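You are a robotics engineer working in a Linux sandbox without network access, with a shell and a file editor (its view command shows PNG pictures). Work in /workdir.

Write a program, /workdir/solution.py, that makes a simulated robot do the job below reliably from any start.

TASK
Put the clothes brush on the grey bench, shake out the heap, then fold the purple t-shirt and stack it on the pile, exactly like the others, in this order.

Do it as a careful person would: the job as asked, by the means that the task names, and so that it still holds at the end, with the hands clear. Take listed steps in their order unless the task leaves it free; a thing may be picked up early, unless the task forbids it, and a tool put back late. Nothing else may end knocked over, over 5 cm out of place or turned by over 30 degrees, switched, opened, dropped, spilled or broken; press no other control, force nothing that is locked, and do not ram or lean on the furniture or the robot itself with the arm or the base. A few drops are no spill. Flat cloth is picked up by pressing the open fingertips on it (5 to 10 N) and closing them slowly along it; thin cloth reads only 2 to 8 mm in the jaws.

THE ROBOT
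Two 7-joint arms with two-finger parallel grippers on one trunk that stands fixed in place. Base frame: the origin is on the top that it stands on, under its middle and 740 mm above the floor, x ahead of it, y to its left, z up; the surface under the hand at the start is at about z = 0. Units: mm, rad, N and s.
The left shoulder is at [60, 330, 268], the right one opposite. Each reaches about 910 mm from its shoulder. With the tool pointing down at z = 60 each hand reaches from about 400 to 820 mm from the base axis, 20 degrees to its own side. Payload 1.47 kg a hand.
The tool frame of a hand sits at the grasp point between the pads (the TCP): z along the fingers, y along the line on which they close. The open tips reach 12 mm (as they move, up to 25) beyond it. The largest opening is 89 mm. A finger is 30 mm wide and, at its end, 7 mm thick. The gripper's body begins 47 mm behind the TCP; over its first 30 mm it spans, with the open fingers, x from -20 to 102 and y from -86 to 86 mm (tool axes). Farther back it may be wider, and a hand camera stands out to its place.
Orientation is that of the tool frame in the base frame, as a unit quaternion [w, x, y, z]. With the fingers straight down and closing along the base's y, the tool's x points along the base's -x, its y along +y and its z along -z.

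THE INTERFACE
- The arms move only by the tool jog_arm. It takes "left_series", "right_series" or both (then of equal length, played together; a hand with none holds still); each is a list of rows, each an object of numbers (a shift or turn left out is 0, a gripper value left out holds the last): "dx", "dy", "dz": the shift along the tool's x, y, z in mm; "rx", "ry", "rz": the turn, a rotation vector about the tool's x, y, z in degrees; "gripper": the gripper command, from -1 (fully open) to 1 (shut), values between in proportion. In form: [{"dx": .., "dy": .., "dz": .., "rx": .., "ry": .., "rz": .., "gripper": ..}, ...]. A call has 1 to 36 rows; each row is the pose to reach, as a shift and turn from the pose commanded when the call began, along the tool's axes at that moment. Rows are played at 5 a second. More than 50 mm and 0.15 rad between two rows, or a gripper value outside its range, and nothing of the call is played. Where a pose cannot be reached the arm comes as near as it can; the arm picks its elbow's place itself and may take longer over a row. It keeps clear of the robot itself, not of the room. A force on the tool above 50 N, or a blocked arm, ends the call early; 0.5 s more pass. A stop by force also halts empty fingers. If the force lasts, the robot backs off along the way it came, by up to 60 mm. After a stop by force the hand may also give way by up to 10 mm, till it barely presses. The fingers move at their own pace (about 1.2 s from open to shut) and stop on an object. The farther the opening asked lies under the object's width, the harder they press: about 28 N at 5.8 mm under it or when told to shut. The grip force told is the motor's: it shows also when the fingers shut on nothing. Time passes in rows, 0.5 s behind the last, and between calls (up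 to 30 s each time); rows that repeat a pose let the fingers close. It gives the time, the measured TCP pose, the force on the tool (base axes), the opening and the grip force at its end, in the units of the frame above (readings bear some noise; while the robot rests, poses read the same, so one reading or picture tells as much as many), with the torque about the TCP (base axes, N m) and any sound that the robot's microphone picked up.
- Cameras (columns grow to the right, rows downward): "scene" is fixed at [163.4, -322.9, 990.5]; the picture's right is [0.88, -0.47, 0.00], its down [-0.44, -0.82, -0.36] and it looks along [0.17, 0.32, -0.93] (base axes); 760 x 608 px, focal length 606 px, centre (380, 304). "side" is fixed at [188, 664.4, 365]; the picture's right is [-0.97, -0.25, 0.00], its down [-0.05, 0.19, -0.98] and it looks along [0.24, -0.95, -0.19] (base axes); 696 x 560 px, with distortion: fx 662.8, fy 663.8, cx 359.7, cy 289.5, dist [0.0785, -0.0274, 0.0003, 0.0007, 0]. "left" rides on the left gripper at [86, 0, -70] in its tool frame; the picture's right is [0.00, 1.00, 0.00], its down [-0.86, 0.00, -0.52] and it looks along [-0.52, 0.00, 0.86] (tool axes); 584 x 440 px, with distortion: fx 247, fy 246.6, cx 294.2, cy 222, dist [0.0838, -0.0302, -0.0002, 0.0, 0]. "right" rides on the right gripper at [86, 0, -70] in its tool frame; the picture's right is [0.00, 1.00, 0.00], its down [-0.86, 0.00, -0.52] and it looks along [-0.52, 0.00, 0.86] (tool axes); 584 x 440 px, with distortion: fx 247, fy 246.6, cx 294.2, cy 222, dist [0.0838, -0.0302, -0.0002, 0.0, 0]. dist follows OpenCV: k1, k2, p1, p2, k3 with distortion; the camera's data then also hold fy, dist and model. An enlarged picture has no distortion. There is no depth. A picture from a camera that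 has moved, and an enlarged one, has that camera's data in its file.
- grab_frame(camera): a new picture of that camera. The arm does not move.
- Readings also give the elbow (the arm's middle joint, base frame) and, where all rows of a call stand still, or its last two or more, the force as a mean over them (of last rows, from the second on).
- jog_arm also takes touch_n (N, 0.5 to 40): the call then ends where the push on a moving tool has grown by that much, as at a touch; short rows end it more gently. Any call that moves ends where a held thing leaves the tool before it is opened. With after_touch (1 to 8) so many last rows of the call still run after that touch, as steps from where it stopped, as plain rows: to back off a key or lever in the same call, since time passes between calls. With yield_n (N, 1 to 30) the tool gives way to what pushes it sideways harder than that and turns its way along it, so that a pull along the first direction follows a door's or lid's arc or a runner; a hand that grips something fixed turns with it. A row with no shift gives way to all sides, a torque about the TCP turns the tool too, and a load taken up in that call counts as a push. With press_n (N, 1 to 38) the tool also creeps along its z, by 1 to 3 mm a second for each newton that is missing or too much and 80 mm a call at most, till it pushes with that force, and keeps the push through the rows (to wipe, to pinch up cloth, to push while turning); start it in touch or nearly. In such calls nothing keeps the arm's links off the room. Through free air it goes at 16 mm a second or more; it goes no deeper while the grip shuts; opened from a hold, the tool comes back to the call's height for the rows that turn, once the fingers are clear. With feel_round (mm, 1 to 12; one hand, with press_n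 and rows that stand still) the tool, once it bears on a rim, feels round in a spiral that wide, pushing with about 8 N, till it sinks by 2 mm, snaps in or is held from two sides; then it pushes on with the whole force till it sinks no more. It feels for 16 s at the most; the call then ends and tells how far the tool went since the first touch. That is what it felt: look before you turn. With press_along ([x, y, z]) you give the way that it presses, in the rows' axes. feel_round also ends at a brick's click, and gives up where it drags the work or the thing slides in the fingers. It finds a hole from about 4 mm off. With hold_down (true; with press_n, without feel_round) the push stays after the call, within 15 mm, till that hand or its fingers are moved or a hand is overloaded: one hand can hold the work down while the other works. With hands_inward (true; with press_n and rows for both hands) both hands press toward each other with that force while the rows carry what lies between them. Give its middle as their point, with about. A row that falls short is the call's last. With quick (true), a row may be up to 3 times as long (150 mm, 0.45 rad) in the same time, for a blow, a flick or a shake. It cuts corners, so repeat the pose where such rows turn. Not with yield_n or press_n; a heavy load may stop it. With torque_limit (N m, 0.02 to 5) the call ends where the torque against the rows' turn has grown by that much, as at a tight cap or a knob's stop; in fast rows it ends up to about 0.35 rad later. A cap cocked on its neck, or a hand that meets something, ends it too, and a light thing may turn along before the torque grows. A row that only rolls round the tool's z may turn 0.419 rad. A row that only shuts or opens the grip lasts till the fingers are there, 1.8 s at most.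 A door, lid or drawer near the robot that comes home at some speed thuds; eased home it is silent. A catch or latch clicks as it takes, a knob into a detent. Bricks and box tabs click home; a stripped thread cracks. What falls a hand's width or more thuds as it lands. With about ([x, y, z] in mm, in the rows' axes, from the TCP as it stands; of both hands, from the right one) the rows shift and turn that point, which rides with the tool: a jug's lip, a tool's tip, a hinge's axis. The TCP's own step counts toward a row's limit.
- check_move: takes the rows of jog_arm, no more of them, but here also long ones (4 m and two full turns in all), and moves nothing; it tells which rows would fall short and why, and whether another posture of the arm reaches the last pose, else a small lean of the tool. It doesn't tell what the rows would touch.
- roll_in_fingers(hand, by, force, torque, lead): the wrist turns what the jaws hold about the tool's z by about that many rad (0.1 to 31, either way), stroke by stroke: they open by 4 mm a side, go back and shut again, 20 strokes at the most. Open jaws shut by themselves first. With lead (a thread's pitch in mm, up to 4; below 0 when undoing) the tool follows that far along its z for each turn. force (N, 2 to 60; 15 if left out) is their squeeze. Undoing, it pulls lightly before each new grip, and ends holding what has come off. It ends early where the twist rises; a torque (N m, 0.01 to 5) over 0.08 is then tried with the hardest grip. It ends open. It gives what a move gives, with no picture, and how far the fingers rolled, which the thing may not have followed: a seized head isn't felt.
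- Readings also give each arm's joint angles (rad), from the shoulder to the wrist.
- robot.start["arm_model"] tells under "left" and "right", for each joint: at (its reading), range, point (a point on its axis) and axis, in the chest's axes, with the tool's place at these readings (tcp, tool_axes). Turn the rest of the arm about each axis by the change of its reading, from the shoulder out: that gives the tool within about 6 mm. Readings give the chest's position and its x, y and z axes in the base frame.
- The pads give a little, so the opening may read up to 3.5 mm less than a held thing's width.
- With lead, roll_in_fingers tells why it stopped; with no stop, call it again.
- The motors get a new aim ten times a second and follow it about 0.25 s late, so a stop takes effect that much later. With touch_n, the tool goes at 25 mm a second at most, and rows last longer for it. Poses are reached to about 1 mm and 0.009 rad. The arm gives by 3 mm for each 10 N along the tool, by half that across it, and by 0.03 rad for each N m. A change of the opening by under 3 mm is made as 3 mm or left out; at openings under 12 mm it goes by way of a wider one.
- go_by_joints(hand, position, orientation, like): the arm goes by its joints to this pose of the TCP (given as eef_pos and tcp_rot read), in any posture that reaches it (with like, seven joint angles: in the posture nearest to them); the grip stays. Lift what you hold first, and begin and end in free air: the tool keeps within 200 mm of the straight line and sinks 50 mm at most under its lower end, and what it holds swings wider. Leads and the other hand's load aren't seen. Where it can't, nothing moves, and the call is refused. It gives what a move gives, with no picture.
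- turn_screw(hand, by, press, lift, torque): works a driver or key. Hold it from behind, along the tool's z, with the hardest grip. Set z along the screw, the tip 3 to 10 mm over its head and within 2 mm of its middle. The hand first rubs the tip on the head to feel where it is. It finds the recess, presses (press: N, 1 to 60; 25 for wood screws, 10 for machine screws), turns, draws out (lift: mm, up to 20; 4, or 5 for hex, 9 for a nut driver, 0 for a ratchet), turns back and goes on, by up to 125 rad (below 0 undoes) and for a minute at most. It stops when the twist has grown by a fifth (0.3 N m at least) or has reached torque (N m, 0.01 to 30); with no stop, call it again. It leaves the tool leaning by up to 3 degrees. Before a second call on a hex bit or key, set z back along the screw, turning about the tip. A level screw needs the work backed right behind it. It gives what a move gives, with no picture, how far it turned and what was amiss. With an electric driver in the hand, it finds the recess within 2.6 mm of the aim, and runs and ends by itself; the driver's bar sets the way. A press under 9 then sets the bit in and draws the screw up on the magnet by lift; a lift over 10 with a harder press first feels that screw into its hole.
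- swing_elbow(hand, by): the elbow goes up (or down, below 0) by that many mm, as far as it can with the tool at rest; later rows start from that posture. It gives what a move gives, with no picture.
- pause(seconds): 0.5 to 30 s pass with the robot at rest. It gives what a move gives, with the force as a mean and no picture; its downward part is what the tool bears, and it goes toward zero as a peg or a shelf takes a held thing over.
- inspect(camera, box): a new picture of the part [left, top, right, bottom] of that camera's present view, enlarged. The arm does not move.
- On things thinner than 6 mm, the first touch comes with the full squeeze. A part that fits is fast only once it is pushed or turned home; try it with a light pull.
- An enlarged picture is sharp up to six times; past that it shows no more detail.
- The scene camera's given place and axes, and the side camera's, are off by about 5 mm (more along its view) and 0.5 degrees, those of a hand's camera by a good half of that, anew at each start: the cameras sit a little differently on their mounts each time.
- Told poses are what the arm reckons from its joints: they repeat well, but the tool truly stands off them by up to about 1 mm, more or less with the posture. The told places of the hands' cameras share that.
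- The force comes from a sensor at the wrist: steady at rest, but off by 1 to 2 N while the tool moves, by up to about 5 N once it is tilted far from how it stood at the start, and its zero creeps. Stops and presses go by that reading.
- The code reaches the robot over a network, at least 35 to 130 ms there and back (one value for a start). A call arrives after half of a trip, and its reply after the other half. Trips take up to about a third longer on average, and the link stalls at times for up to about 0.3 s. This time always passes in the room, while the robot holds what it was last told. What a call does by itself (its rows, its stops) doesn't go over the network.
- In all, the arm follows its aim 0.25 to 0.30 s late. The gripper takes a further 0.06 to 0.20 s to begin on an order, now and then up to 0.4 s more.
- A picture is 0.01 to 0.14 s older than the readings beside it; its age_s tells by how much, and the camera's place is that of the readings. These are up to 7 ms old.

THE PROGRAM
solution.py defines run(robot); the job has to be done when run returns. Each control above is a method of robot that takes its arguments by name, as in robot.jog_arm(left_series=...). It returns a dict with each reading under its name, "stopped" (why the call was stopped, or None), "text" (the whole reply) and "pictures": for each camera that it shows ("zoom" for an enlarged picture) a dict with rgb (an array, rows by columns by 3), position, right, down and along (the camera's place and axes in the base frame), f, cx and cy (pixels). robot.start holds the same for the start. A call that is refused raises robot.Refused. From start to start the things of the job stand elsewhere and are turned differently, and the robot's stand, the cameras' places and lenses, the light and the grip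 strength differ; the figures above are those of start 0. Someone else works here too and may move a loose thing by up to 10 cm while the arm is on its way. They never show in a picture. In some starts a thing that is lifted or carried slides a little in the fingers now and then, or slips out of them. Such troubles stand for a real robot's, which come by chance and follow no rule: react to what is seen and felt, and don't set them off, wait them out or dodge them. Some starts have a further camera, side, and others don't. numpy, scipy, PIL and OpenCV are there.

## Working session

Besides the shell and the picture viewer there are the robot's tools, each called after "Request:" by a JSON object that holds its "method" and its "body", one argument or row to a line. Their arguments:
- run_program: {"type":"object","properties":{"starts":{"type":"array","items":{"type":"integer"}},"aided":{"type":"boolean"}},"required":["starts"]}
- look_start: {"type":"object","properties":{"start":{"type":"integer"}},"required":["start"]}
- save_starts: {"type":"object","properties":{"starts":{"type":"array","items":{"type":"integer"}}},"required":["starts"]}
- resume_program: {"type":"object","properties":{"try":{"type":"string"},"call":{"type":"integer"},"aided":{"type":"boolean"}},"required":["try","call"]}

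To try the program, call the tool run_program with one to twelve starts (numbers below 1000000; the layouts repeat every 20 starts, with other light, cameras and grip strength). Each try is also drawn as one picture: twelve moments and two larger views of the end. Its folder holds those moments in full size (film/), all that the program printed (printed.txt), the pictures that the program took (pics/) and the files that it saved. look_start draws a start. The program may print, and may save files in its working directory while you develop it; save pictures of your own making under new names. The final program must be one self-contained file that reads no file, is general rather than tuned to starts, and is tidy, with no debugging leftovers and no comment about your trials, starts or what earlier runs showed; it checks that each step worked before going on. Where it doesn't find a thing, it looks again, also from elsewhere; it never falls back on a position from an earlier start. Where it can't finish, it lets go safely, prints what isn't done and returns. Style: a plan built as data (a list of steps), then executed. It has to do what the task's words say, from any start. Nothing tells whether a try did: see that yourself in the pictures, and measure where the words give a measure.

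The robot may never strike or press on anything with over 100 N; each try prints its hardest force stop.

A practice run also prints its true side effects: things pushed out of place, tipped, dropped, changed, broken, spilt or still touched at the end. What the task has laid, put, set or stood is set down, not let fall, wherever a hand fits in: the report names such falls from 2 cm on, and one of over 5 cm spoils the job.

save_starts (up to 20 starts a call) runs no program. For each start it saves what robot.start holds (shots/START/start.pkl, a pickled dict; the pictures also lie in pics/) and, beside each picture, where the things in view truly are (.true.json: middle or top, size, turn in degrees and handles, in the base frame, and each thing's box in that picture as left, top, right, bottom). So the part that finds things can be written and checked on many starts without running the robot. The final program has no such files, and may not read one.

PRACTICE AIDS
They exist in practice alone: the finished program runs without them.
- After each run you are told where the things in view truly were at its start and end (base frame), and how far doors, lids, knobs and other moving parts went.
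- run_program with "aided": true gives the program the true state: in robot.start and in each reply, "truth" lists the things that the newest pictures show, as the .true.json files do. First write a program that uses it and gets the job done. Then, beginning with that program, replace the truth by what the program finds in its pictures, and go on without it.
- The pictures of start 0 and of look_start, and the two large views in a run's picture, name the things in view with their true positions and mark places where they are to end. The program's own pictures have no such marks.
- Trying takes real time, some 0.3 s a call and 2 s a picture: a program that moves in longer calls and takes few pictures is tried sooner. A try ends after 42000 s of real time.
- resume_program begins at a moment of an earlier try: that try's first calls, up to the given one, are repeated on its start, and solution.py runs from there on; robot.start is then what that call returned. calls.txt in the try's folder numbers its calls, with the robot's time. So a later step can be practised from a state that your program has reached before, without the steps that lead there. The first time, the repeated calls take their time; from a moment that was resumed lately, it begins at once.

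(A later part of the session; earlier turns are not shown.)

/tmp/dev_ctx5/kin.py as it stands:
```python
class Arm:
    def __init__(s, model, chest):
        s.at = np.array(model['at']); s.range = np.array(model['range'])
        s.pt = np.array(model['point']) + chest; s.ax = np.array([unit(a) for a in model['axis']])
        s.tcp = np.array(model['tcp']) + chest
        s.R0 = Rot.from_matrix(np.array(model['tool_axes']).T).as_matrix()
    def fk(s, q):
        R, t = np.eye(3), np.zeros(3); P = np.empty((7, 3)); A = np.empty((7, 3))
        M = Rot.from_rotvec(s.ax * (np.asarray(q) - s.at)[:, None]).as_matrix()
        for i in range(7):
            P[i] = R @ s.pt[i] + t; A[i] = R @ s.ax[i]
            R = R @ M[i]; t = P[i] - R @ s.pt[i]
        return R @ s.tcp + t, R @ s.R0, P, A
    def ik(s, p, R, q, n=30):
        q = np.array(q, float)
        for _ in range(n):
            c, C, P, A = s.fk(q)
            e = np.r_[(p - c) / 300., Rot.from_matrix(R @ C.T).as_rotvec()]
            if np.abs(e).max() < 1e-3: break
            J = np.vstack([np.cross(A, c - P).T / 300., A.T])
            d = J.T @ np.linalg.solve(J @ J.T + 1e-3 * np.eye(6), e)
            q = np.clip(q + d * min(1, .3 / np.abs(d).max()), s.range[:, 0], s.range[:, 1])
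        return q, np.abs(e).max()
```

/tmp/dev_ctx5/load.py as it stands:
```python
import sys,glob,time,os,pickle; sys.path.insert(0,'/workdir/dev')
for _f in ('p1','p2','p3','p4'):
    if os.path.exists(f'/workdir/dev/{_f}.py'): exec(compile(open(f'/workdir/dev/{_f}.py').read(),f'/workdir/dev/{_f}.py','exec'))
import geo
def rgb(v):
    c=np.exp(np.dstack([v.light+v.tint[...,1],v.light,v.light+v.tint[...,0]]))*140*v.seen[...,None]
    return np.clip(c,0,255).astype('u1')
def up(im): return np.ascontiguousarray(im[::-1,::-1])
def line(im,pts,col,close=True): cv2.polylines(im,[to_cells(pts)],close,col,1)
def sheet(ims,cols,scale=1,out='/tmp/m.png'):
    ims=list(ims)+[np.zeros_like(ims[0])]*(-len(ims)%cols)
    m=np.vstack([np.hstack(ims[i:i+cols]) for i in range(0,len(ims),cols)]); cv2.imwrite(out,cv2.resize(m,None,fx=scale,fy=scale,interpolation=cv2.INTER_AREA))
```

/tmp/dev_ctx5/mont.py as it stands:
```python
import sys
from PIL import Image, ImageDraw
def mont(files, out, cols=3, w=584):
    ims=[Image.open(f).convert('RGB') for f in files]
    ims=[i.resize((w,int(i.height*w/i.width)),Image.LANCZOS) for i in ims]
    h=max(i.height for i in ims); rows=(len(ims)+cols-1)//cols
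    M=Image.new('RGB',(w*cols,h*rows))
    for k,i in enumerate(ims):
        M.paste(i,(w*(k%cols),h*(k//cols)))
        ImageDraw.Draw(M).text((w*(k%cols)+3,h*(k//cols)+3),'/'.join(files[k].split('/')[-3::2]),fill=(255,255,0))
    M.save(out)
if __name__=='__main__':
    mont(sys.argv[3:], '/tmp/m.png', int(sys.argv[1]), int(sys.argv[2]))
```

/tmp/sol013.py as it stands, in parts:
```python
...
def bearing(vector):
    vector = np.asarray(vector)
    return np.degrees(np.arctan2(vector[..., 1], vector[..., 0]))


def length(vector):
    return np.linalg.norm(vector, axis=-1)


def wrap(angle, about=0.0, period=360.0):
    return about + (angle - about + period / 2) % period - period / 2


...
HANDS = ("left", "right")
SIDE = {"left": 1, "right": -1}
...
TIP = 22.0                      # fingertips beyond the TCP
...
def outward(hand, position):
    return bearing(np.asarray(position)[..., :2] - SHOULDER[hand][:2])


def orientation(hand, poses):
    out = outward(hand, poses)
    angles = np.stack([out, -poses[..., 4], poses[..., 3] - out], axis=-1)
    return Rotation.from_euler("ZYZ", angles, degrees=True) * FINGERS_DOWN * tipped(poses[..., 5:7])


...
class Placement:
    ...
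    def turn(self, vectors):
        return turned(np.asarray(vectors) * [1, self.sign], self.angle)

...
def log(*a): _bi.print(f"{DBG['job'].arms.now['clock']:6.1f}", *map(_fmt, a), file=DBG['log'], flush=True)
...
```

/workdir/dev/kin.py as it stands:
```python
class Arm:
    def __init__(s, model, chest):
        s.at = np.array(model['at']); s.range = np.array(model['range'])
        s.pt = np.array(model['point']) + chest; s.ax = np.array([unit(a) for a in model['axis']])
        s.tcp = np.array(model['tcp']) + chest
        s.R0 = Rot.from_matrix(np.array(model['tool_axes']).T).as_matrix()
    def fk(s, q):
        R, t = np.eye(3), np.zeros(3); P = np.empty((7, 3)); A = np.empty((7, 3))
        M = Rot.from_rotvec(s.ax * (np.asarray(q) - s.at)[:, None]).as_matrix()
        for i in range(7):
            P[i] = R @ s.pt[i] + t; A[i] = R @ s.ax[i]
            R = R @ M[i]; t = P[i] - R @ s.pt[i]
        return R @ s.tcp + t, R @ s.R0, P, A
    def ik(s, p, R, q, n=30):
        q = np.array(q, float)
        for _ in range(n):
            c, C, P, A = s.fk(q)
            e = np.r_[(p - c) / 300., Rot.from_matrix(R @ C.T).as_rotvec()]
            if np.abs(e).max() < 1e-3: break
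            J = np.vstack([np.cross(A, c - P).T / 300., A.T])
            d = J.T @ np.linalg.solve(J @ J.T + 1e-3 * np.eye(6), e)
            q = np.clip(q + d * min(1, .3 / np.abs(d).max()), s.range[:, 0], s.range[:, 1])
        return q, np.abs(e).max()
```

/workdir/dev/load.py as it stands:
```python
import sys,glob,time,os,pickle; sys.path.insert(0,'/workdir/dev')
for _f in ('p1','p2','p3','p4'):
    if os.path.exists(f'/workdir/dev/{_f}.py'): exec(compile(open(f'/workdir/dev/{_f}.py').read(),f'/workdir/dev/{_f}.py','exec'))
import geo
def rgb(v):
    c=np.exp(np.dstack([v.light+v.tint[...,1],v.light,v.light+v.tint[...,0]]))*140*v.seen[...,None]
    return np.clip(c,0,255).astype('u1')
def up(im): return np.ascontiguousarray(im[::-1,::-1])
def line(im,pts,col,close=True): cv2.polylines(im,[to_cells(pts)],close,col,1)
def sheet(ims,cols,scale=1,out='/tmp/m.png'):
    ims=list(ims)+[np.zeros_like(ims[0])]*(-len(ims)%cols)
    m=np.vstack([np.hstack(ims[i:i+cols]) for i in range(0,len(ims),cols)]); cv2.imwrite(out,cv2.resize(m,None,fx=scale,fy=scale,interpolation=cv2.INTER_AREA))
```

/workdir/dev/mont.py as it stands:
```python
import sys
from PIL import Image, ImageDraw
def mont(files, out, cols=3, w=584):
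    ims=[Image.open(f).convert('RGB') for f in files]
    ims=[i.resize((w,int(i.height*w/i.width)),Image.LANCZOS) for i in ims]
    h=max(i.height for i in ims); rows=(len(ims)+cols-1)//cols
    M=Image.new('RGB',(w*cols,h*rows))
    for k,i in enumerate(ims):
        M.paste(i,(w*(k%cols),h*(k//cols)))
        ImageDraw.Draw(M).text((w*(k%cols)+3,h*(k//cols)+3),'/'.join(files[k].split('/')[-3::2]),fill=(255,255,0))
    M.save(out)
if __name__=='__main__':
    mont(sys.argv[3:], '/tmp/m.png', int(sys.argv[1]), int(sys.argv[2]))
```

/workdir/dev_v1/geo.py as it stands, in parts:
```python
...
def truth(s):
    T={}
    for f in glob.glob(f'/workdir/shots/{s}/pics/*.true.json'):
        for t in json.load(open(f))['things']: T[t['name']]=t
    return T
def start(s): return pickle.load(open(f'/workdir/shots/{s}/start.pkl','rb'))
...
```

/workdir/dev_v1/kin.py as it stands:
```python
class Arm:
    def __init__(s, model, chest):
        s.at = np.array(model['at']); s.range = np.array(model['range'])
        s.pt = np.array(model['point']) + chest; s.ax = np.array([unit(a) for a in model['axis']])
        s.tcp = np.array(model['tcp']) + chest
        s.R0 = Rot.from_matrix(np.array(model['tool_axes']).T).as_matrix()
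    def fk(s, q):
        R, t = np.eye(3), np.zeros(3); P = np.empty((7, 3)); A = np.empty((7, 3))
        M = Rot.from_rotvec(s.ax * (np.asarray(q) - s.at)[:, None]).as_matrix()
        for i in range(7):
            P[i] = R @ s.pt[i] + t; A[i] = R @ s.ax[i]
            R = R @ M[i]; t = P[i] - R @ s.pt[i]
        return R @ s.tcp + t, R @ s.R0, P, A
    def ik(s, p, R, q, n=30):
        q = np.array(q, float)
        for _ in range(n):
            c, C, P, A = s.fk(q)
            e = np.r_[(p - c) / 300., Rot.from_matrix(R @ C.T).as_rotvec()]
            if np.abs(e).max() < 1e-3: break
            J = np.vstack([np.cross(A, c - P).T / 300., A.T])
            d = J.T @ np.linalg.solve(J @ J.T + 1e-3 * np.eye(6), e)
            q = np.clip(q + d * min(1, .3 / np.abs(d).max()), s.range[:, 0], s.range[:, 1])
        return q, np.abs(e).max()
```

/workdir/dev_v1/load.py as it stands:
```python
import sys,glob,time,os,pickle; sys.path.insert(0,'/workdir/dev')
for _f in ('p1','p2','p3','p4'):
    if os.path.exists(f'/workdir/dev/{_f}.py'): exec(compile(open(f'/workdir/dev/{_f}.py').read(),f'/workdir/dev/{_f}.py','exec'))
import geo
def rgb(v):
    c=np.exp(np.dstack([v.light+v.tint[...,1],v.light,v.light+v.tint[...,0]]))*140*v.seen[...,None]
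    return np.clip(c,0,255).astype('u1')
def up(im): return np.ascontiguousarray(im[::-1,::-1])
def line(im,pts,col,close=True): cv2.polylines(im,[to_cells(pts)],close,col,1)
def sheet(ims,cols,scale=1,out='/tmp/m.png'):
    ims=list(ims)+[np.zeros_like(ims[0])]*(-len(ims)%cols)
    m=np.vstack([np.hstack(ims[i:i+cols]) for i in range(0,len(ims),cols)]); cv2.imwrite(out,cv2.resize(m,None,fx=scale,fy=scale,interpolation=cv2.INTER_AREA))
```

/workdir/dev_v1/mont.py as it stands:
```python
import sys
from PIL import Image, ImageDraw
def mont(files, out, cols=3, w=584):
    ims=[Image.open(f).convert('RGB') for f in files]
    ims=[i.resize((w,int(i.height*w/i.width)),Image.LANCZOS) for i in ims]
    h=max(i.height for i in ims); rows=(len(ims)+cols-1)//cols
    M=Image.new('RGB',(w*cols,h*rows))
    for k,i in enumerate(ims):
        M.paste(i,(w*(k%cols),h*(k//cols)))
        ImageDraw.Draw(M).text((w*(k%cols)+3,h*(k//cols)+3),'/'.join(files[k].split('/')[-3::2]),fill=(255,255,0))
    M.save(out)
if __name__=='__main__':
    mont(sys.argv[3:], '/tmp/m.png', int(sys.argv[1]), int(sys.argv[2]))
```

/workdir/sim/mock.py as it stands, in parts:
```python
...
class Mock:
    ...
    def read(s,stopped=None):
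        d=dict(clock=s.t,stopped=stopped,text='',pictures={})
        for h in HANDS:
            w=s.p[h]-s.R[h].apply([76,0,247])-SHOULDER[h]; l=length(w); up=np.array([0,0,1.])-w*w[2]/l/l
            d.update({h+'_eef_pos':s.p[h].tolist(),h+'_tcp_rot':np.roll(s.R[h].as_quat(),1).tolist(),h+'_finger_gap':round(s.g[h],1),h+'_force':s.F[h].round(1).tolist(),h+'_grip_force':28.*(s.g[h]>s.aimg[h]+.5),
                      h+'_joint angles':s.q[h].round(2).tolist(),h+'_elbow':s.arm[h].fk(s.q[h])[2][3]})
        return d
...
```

```bash
cd /workdir && cat >> dev/kin.py <<'E'
def chain(arm, q):
    c, C, P, A = arm.fk(q); knee = P[4] + A[4] * ((P[3] - P[4]) @ A[4]); z = C[:, 2]; f = c - 275 * z
    return np.vstack([np.linspace(P[3] + 1.7 * (knee - P[3]) + 38 * A[3], P[4] + 19 * A[5] - 41 * A[4], 16), np.linspace(P[4] - 26 * A[5], f, 5), np.linspace(f, c - 150 * z, 5), np.linspace(P[1], P[3], 10)]), np.r_[[31] * 16, [36] * 5, [40] * 5, [60] * 10]
def apart(arms, q):
    (L, r), (R, _) = (chain(arms[h], q[h]) for h in HANDS); return (length(L[:, None] - R[None]) - r - r[:, None]).min()
E
cat > /tmp/t.py <<'E'
exec(open('/workdir/dev/load.py').read())
Rot=Rotation; unit=lambda a:np.array(a)/np.linalg.norm(a); exec(open('/workdir/dev/kin.py').read())
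S=geo.start(0); AR={h:Arm(S['arm_model'][h],np.array([0,0,268.])) for h in HANDS}
def sol(hand,pose,sw=0):
    pose=np.array(pose,float); turn=orientation(hand,pose); position=pose[:3]-turn.apply([0,0,TIP])
    out=outward(hand,position-turn.apply([0,0,150])); roll=wrap(bearing(turn.apply([0,1,0]))+90-out)
    like=[-SIDE[hand]*(math.radians(out)+sw),-0.2 if not sw else .4,SIDE[hand]*sw,1.9,0,1.4,SIDE[hand]*math.radians(roll)]
    return AR[hand].ik(position,turn.as_matrix(),like,60)
for sw in (0,.5,1.):
  for tilt in (0,-15,15):
    print('sw',sw,'tilt',tilt)
    for x in (320,360,400):
        row=[]
        for y,z,s in ((210,10,24),(210,10,14),(200,60,14),(200,100,0),(210,30,-10),(160,10,14),(240,10,14)):
            q={};e=0
            for h in HANDS: q[h],k=sol(h,[x+100*SIDE[h],y,z,0,0,tilt,s],sw*(h=='left')); e=max(e,k)
            row.append(f'{apart(AR,q):5.0f}{"*" if e>.01 else " "}')
        print('  x',x,*row,AR['left'].fk(q['left'])[2][3].round())
E
python3 /tmp/t.py
```

```text
sw 0 tilt 0
  x 320    66     55     52     44     45     59     53  [149. 301. 551.]
  x 360    62     52     50     44     42     55     51  [174. 295. 541.]
  x 400    59     50     49     44     39     53     49  [198. 290. 528.]
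sw 0 tilt -15
  x 320    49     42     42     40     42     44     41  [188. 289. 534.]
  x 360    47     41     41     40     39     43     40  [213. 285. 520.]
  x 400    45     41     41     37     35     42     40  [237. 281. 503.]
sw 0 tilt 15
  x 320    69     81     65     41      2     80     75  [129. 312. 557.]
  x 360    82     75     62     40     27     77     73  [154. 306. 549.]
  x 400    76     68     58     39     50     70     66  [177. 299. 540.]
sw 0.5 tilt 0
  x 320    70     59     53     43     46     64     56  [155. 316. 550.]
  x 360    67     57     53     44     47     62     55  [182. 318. 539.]
  x 400    64     56     53     44     46     59     53  [208. 319. 526.]
sw 0.5 tilt -15
  x 320    55     46     44     39     43     50     44  [199. 321. 531.]
  x 360    53     45     44     39     42     48     44  [224. 323. 516.]
  x 400    51     45     44     39     41     47     43  [249. 323. 498.]
sw 0.5 tilt 15
  x 320    69     83     62     38      1     80     75  [131. 317. 557.]
  x 360    84     78     63     38     28     82     76  [158. 318. 549.]
  x 400    79     72     61     39     41     76     70  [183. 316. 539.]
sw 1.0 tilt 0
  x 320    78     66     56     25     49     72     62  [166. 345. 546.]
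  x 360    75     65     58     43     44     70     61  [194. 353. 533.]
  x 400    71     63     58     44     43     67     60  [219. 356. 518.]
sw 1.0 tilt -15
  x 320    62     53     50     39     40     57     50  [213. 363. 521.]
  x 360    60     52     50     40     39     56     49  [237. 366. 504.]
  x 400    58     50     49     41     39     54     48  [261. 366. 485.]
sw 1.0 tilt 15
  x 320    69     87     47     19      0     80     78  [142. 350. 553.]
  x 360    89     84     66     30     30     89     81  [167. 345. 546.]
  x 400    85     79     67     38     38     83     76  [191. 345. 535.]
```

```bash
cd /workdir && cat > /tmp/t.py <<'E'
__name__='x'; exec(open('/workdir/dev/hit.py').read())
import re
for f in sorted(glob.glob('/workdir/runs/01[0123]_*/log.txt')):
    n=0
    for l in open(f):
        if 'TEXT' in l and 'meet the other' in l and n<1:
            q=[eval(x) for x in re.findall(r'\[[^\[\]]*\]',l)[-2:]]
            if len(q[0])!=7: continue
            n+=1; print(f[14:26],l[:7],round(apart(AR,dict(zip(HANDS,q)))),q)
for d in D:
    if d['k']=='meet' and d['fam'] in 'AB': print(d['fam'],round(apart(AR,{h:d[h+'_joint angles'] for h in HANDS})),' '.join(f'{a}-{b}:{v:.0f}' for (a,b),v in sorted(d['d'].items(),key=lambda x:x[1])[:5]),d['why'][-36:],np.round(d['left_eef_pos']),np.round(d['right_eef_pos']))
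E
python3 /tmp/t.py; grep -m2 "TEXT" runs/013_start38/log.txt | tail -1 | cut -c1-1100
```

```text
011_start12/   88.0  20 [[0.19, -0.052, 0.965, 2.26, 0.049, 0.831, 1.051], [-2.417, -1.23, 0.81, 2.119, 0.836, 1.965, -0.916]]
011_start19/  176.7  -1 [[0.855, 1.23, 0.614, 0.84, -1.105, 1.365, 1.489], [0.658, -0.428, -0.503, 3.152, -0.031, 0.351, 0.108]]
011_start8/l  162.2  40 [[0.19, -0.148, 0.129, 2.431, 0.017, 0.853, 0.361], [0.726, 0.34, 0.618, 1.752, -0.215, 1.121, 1.354]]
013_start24/  428.3  90 [[-0.768, -0.052, -0.07, 1.829, 0.0, 1.365, 0.002], [0.794, 0.241, 0.571, 1.677, -0.166, 0.927, 1.431]]
013_start25/  180.4  89 [[-0.749, -0.047, -0.098, 1.82, -0.003, 1.361, -0.002], [0.77, 0.262, 0.604, 1.658, -0.194, 0.939, 1.454]]
013_start33/  580.7  107 [[-0.693, -0.555, 0.29, 2.257, 0.145, 1.422, -0.154], [0.744, 0.26, 0.607, 1.95, -0.173, 0.962, -0.279]]
013_start38/  404.3  37 [[-0.735, -0.007, 0.892, 2.534, 0.719, 0.658, -0.391], [1.11, 0.892, 0.291, 1.173, -0.332, 1.522, 1.389]]
B 44 body-cam:51 cam-cam:72 flange-cam:95 body-body:124 flange-wrist:125 er arm; short by 7.0 mm and 0.0 rad) [322. -21. 288.] [ 314. -156.  286.]
A -3 body-cam:69 cam-cam:82 wrist-wrist:84 wrist-flange:84 flange-wrist:85 er arm; short by 7.0 mm and 0.0 rad) [ 466. -250.  236.] [ 290. -254.  236.]
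B 51 body-cam:51 cam-cam:73 flange-cam:97 body-body:126 flange-wrist:130 er arm; short by 4.0 mm and 0.0 rad) [ 370. -120.  352.] [ 357. -252.  342.]
A 42 body-cam:50 cam-cam:64 flange-cam:78 body-body:120 wrist-flange:138 er arm; short by 4.0 mm and 0.0 rad) [ 356. -104.  239.] [ 206. -112.  236.]
A 18 cam-cam:83 body-cam:87 flange-cam:90 wrist-flange:114 wrist-wrist:115 er arm; short by 8.0 mm and 0.0 rad) [ 421. -193.  235.] [ 229. -196.  235.]
A 20 body-cam:53 cam-cam:70 flange-cam:91 flange-flange:100 flange-wrist:106 er arm; short by 5.0 mm and 0.0 rad) [ 435. -216.  237.] [ 273. -230.  231.]
A 36 body-cam:54 cam-cam:72 flange-cam:95 body-flange:109 body-body:111 er arm; short by 9.0 mm and 0.0 rad) [ 428. -280.  238.] [ 273. -297.  232.]
A -10 wrist-wrist:83 wrist-flange:83 flange-wrist:83 flange-flange:83 body-cam:87 er arm; short by 4.0 mm and 0.0 rad) [434. -72. 236.] [236. -73. 236.]
A -12 fore-wrist:57 fore-flange:57 body-cam:74 wrist-wrist:87 wrist-flange:87 er arm; short by 5.0 mm and 0.0 rad) [372. 204. 236.] [216. 204. 236.]
A 18 body-cam:53 cam-cam:80 wrist-wrist:98 wrist-flange:98 flange-wrist:98 er arm; short by 7.0 mm and 0.0 rad) [ 432. -188.  238.] [ 279. -199.  232.]
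 404.3    TEXT ([-1.8, 19.1, -26.9], [-1.3, 29.9, -42.7]) {stopped: None, clock: 404.3, right hand out of reach, approached as far as the arm can: row 3 (row 3: the arm would meet the other arm; short by 20.0 mm and 0.0 rad), left joints allow a turn about the tool's z of: (2.6, -3.3), right joints allow a turn about the tool's z of: (1.4, -3.0)} clock: 404.3 / left_eef_pos: [440.3, 210.2, 88.2] / left_tcp_rot: [0.207, 0.978, 0.019, 0.004] / left_force: [-0.2, -0.2, 0.0] / left_torque: [0.02, 0.06, -0.03] / left_finger_gap: 5.2 / left_grip_force: 14.3 / left_joint angles: [-0.735, -0.007, 0.892, 2.534, 0.719, 0.658, -0.391] / left_elbow: [110.1, 320.0, 561.0] / right_eef_pos: [250.4, 210.8, 72.4] / right_tcp_rot: [0.207, 0.978, 0.02, 0.003] / right_force: [0.3, -0.1, 0.5] / right_torque: [0.03, -0.05, -0.01] / right_finger_gap: 6.8 / right_grip_force: 15.0 / right_joint angles: [1.11, 0 [-0.735, -0.007, 0.892, 2.534, 0.719, 0.658, -0.391] [1.11, 0.892, 0.291, 1.173, -0.332, 1.522, 1.389]
```

```bash
cd /workdir && cat >> dev/kin.py <<'E'
def apart0(arms, q):
    L = []
    for h in HANDS:
        c, C, P, A = arms[h].fk(q[h]); knee = P[4] + A[4] * ((P[3] - P[4]) @ A[4]); ch = [P[1], P[3], knee, P[4], c - 247 * C[:, 2], c - 130 * C[:, 2]]
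        L.append(np.vstack([np.linspace(a, b, 14) for a, b in zip(ch, ch[1:])]))
    return length(L[0][:, None] - L[1][None]).min()
E
cat > /tmp/t2.py <<'E'
exec(open('/workdir/dev/load.py').read())
Rot=Rotation; unit=lambda a:np.array(a)/np.linalg.norm(a); exec(open('/workdir/dev/kin.py').read())
S=geo.start(0); AR={h:Arm(S['arm_model'][h],np.array([0,0,268.])) for h in HANDS}
def sol(hand,pose,sw=0):
    pose=np.array(pose,float); turn=orientation(hand,pose); position=pose[:3]-turn.apply([0,0,TIP])
    out=outward(hand,position-turn.apply([0,0,150])); roll=wrap(bearing(turn.apply([0,1,0]))+90-out)
    like=[-SIDE[hand]*(math.radians(out)+sw),-0.2 if not sw else .4,SIDE[hand]*sw,1.9,0,1.4,SIDE[hand]*math.radians(roll)]
    return AR[hand].ik(position,turn.as_matrix(),like,60)
if __name__=='__main__':
  for sw,sr in ((0,0),(1,0),(1.5,0),(0,-.5)):
   for tilt in (0,):
    print('sw',sw,sr,'tilt',tilt)
    for x in (320,360,400):
        row=[]
        for y,z,s in ((210,10,24),(200,80,20),(210,10,14),(200,60,14),(200,100,0),(210,30,-10),(160,10,14),(120,150,0),(50,250,0)):
            q={};e=0
            for h in HANDS: q[h],k=sol(h,[x+100*SIDE[h],y,z,0,0,tilt,s],sw if h=='left' else sr); e=max(e,k)
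            row.append(f'{apart(AR,q):3.0f}/{apart0(AR,q):3.0f}{"*" if e>.01 else " "}')
        print('  x',x,*row,AR['left'].fk(q['left'])[2][3].round(),AR['right'].fk(q['right'])[2][3].round())
E
python3 /tmp/t2.py
```

```text
sw 0 0 tilt 0
  x 320  66/164   56/146   55/148   52/139   44/106   45/110   59/154   46/116   51/126  [ 85. 311. 564.] [  55. -341.  565.]
  x 360  62/159   54/141   52/142   50/135   44/103   42/108   55/148   45/111   49/118  [112. 294. 559.] [  62. -325.  566.]
  x 400  59/152   52/136   50/136   49/130   44/ 99   39/106   53/141   44/105   47/111  [141. 279. 550.] [  73. -309.  565.]
sw 1 0 tilt 0
  x 320  78/179   60/153   66/165   56/147   25/ 88   49/111   72/173   37/ 93   46/108  [ 61. 277. 561.] [  55. -341.  565.]
  x 360  75/176   62/156   65/162   58/151   43/101   44/115   70/170   45/112   51/126  [122. 308. 558.] [  62. -325.  566.]
  x 400  71/171   61/155   63/159   58/150   44/113   43/116   67/166   48/124   54/136  [172. 322. 544.] [  73. -309.  565.]
sw 1.5 0 tilt 0
  x 320  82/184   47/122   70/170   45/116   47/127   45/114   77/179   54/140   61/152  [127. 358. 557.] [  55. -341.  565.]
  x 360  79/180   66/163   68/168   63/159   43/107   44/119   74/175   48/123   55/140  [141. 332. 554.] [  62. -325.  566.]
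  x 400  75/176   65/162   66/164   62/156   47/122   44/121   71/171   52/135   58/145  [187. 340. 537.] [  73. -309.  565.]
sw 0 -0.5 tilt 0
  x 320  66/164   56/146   55/148   52/139   44/106   42/110   58/154   46/116   51/126  [ 85. 311. 564.] [  21. -325.  563.]
  x 360  62/159   54/141   52/142   50/135   44/103   42/108   55/148   45/111   49/118  [112. 294. 559.] [  38. -312.  564.]
  x 400  59/152   52/136   50/136   49/130   44/ 99   39/106   53/141   44/105   47/111  [141. 279. 550.] [  60. -300.  564.]
```

```bash
cd /workdir && python3 - <<'E'
import sys; sys.path.insert(0,'dev')
import geo, numpy as np
for n in range(20):
    T=geo.truth(n)
    print(n,[(k,np.round(v.get('centre',v.get('top'))).tolist(),v.get('size')) for k,v in T.items() if not any(w in k for w in ('t-shirt','tray','brush','board','grey bench'))])
E
python3 dev/mont.py 2 760 shots/1/pics/*scene.png runs/013_start21/film.png 2>&1 | tail -1; ls runs/013_start21/film | head -20 | tr '\n' ' '
```

```text
0 []
1 []
2 []
3 []
4 []
5 []
6 []
7 []
8 []
9 []
10 []
11 []
12 []
13 []
14 [('orange cloth', [306.0, -827.0, 20.0], None)]
15 []
16 []
17 []
18 []
19 []
00_0s.png 01_38s.png 02_76s.png 03_117s.png 04_152s.png 05_202s.png 06_233s.png 07_283s.png 08_347s.png 09_378s.png 10_410s.png 11_442s.png 
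```

```bash
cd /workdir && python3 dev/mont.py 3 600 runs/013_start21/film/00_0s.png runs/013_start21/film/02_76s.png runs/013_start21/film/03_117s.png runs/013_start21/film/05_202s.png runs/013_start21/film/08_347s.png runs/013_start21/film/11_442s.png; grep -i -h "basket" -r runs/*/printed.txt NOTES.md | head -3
```

```text
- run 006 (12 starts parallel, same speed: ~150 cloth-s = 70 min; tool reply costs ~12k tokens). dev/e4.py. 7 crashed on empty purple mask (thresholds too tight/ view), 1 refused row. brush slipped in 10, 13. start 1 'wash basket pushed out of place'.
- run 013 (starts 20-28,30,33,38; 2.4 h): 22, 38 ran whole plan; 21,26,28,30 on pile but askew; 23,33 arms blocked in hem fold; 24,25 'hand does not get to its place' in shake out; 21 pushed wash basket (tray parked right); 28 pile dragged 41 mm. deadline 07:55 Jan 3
```

View /tmp/m.png

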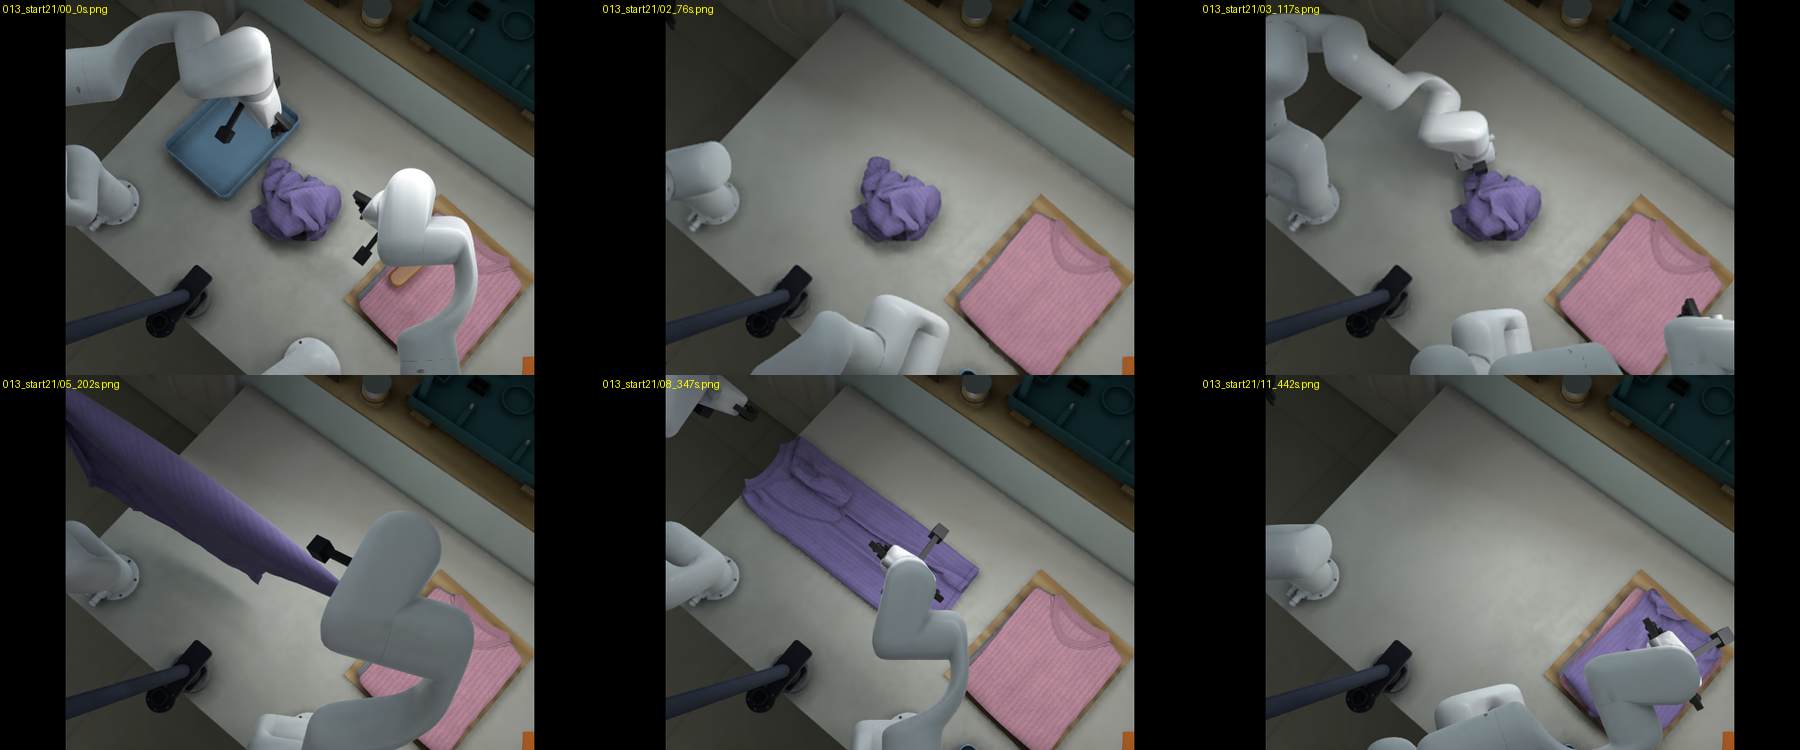

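```bash
cd /workdir && ls runs/013_start21/pics | head -30 | tr '\n' ' '; sed -n 1,200p runs/013_start21/log.txt | awk '/make room/{f=1} /shake out/{f=0} f' | grep -v "jog\|UNWIND" | cut -c1-200; ls runs | grep "_start1$\|_start21$"; python3 dev/mont.py 4 450 $(ls runs/013_start21/pics/*.png | head -12)
```

```text
000_left.json 000_left.png 000_right.json 000_right.png 000_scene.json 000_scene.png 000_side.json 000_side.png 004_left.json 004_left.png 005_right.json 005_right.png 008_right.json 008_right.png 011_right.json 011_right.png 013_right.json 013_right.png 025_right.json 025_right.png 029_left.json 029_left.png 054_right.json 054_right.png 063_left.json 063_left.png 064_right.json 064_right.png 067_left.json 067_left.png   34.3 ===== make room real 1 min
  36.5 > find (tray, left, [392.5, 185.0], (310.0, 230.0), ((94.0, method), (50.0, function))) 
  38.4 < find (Box([402.6, 200.9], (308.7, 230.3), -2.5), 50.0)
  38.4 > carry_tray (Box([402.6, 200.9], (310.0, 230.0), -2.5), Box([30.0, -590.0], (310.0, 230.0), -90.0)) 
  43.7 > grasp (right, [397.8, 90.0], -2.5, 16.0, 45, (0.8, 8)) 
  71.9    TEXT ([-3.0, -2.1, 6.9]) {stopped: None, clock: 71.9, right joints allow a turn about the tool's z of: (3.5, -3.3)} clock: 71.9 / left_eef_pos: [271.4, 590.1, 329.9] / left_tcp_rot: [0.002, 
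  78.2 > find (tray, right, [30.0, -590.0], (310.0, 230.0), ((94.0, method), (50.0, function))) 
  81.2 < find (Box([30.0, -590.0], (310.0, 230.0), -90.0), 50.0)
006_start1
009_start1
010_start1
012_start1
013_start21
014_start1
```

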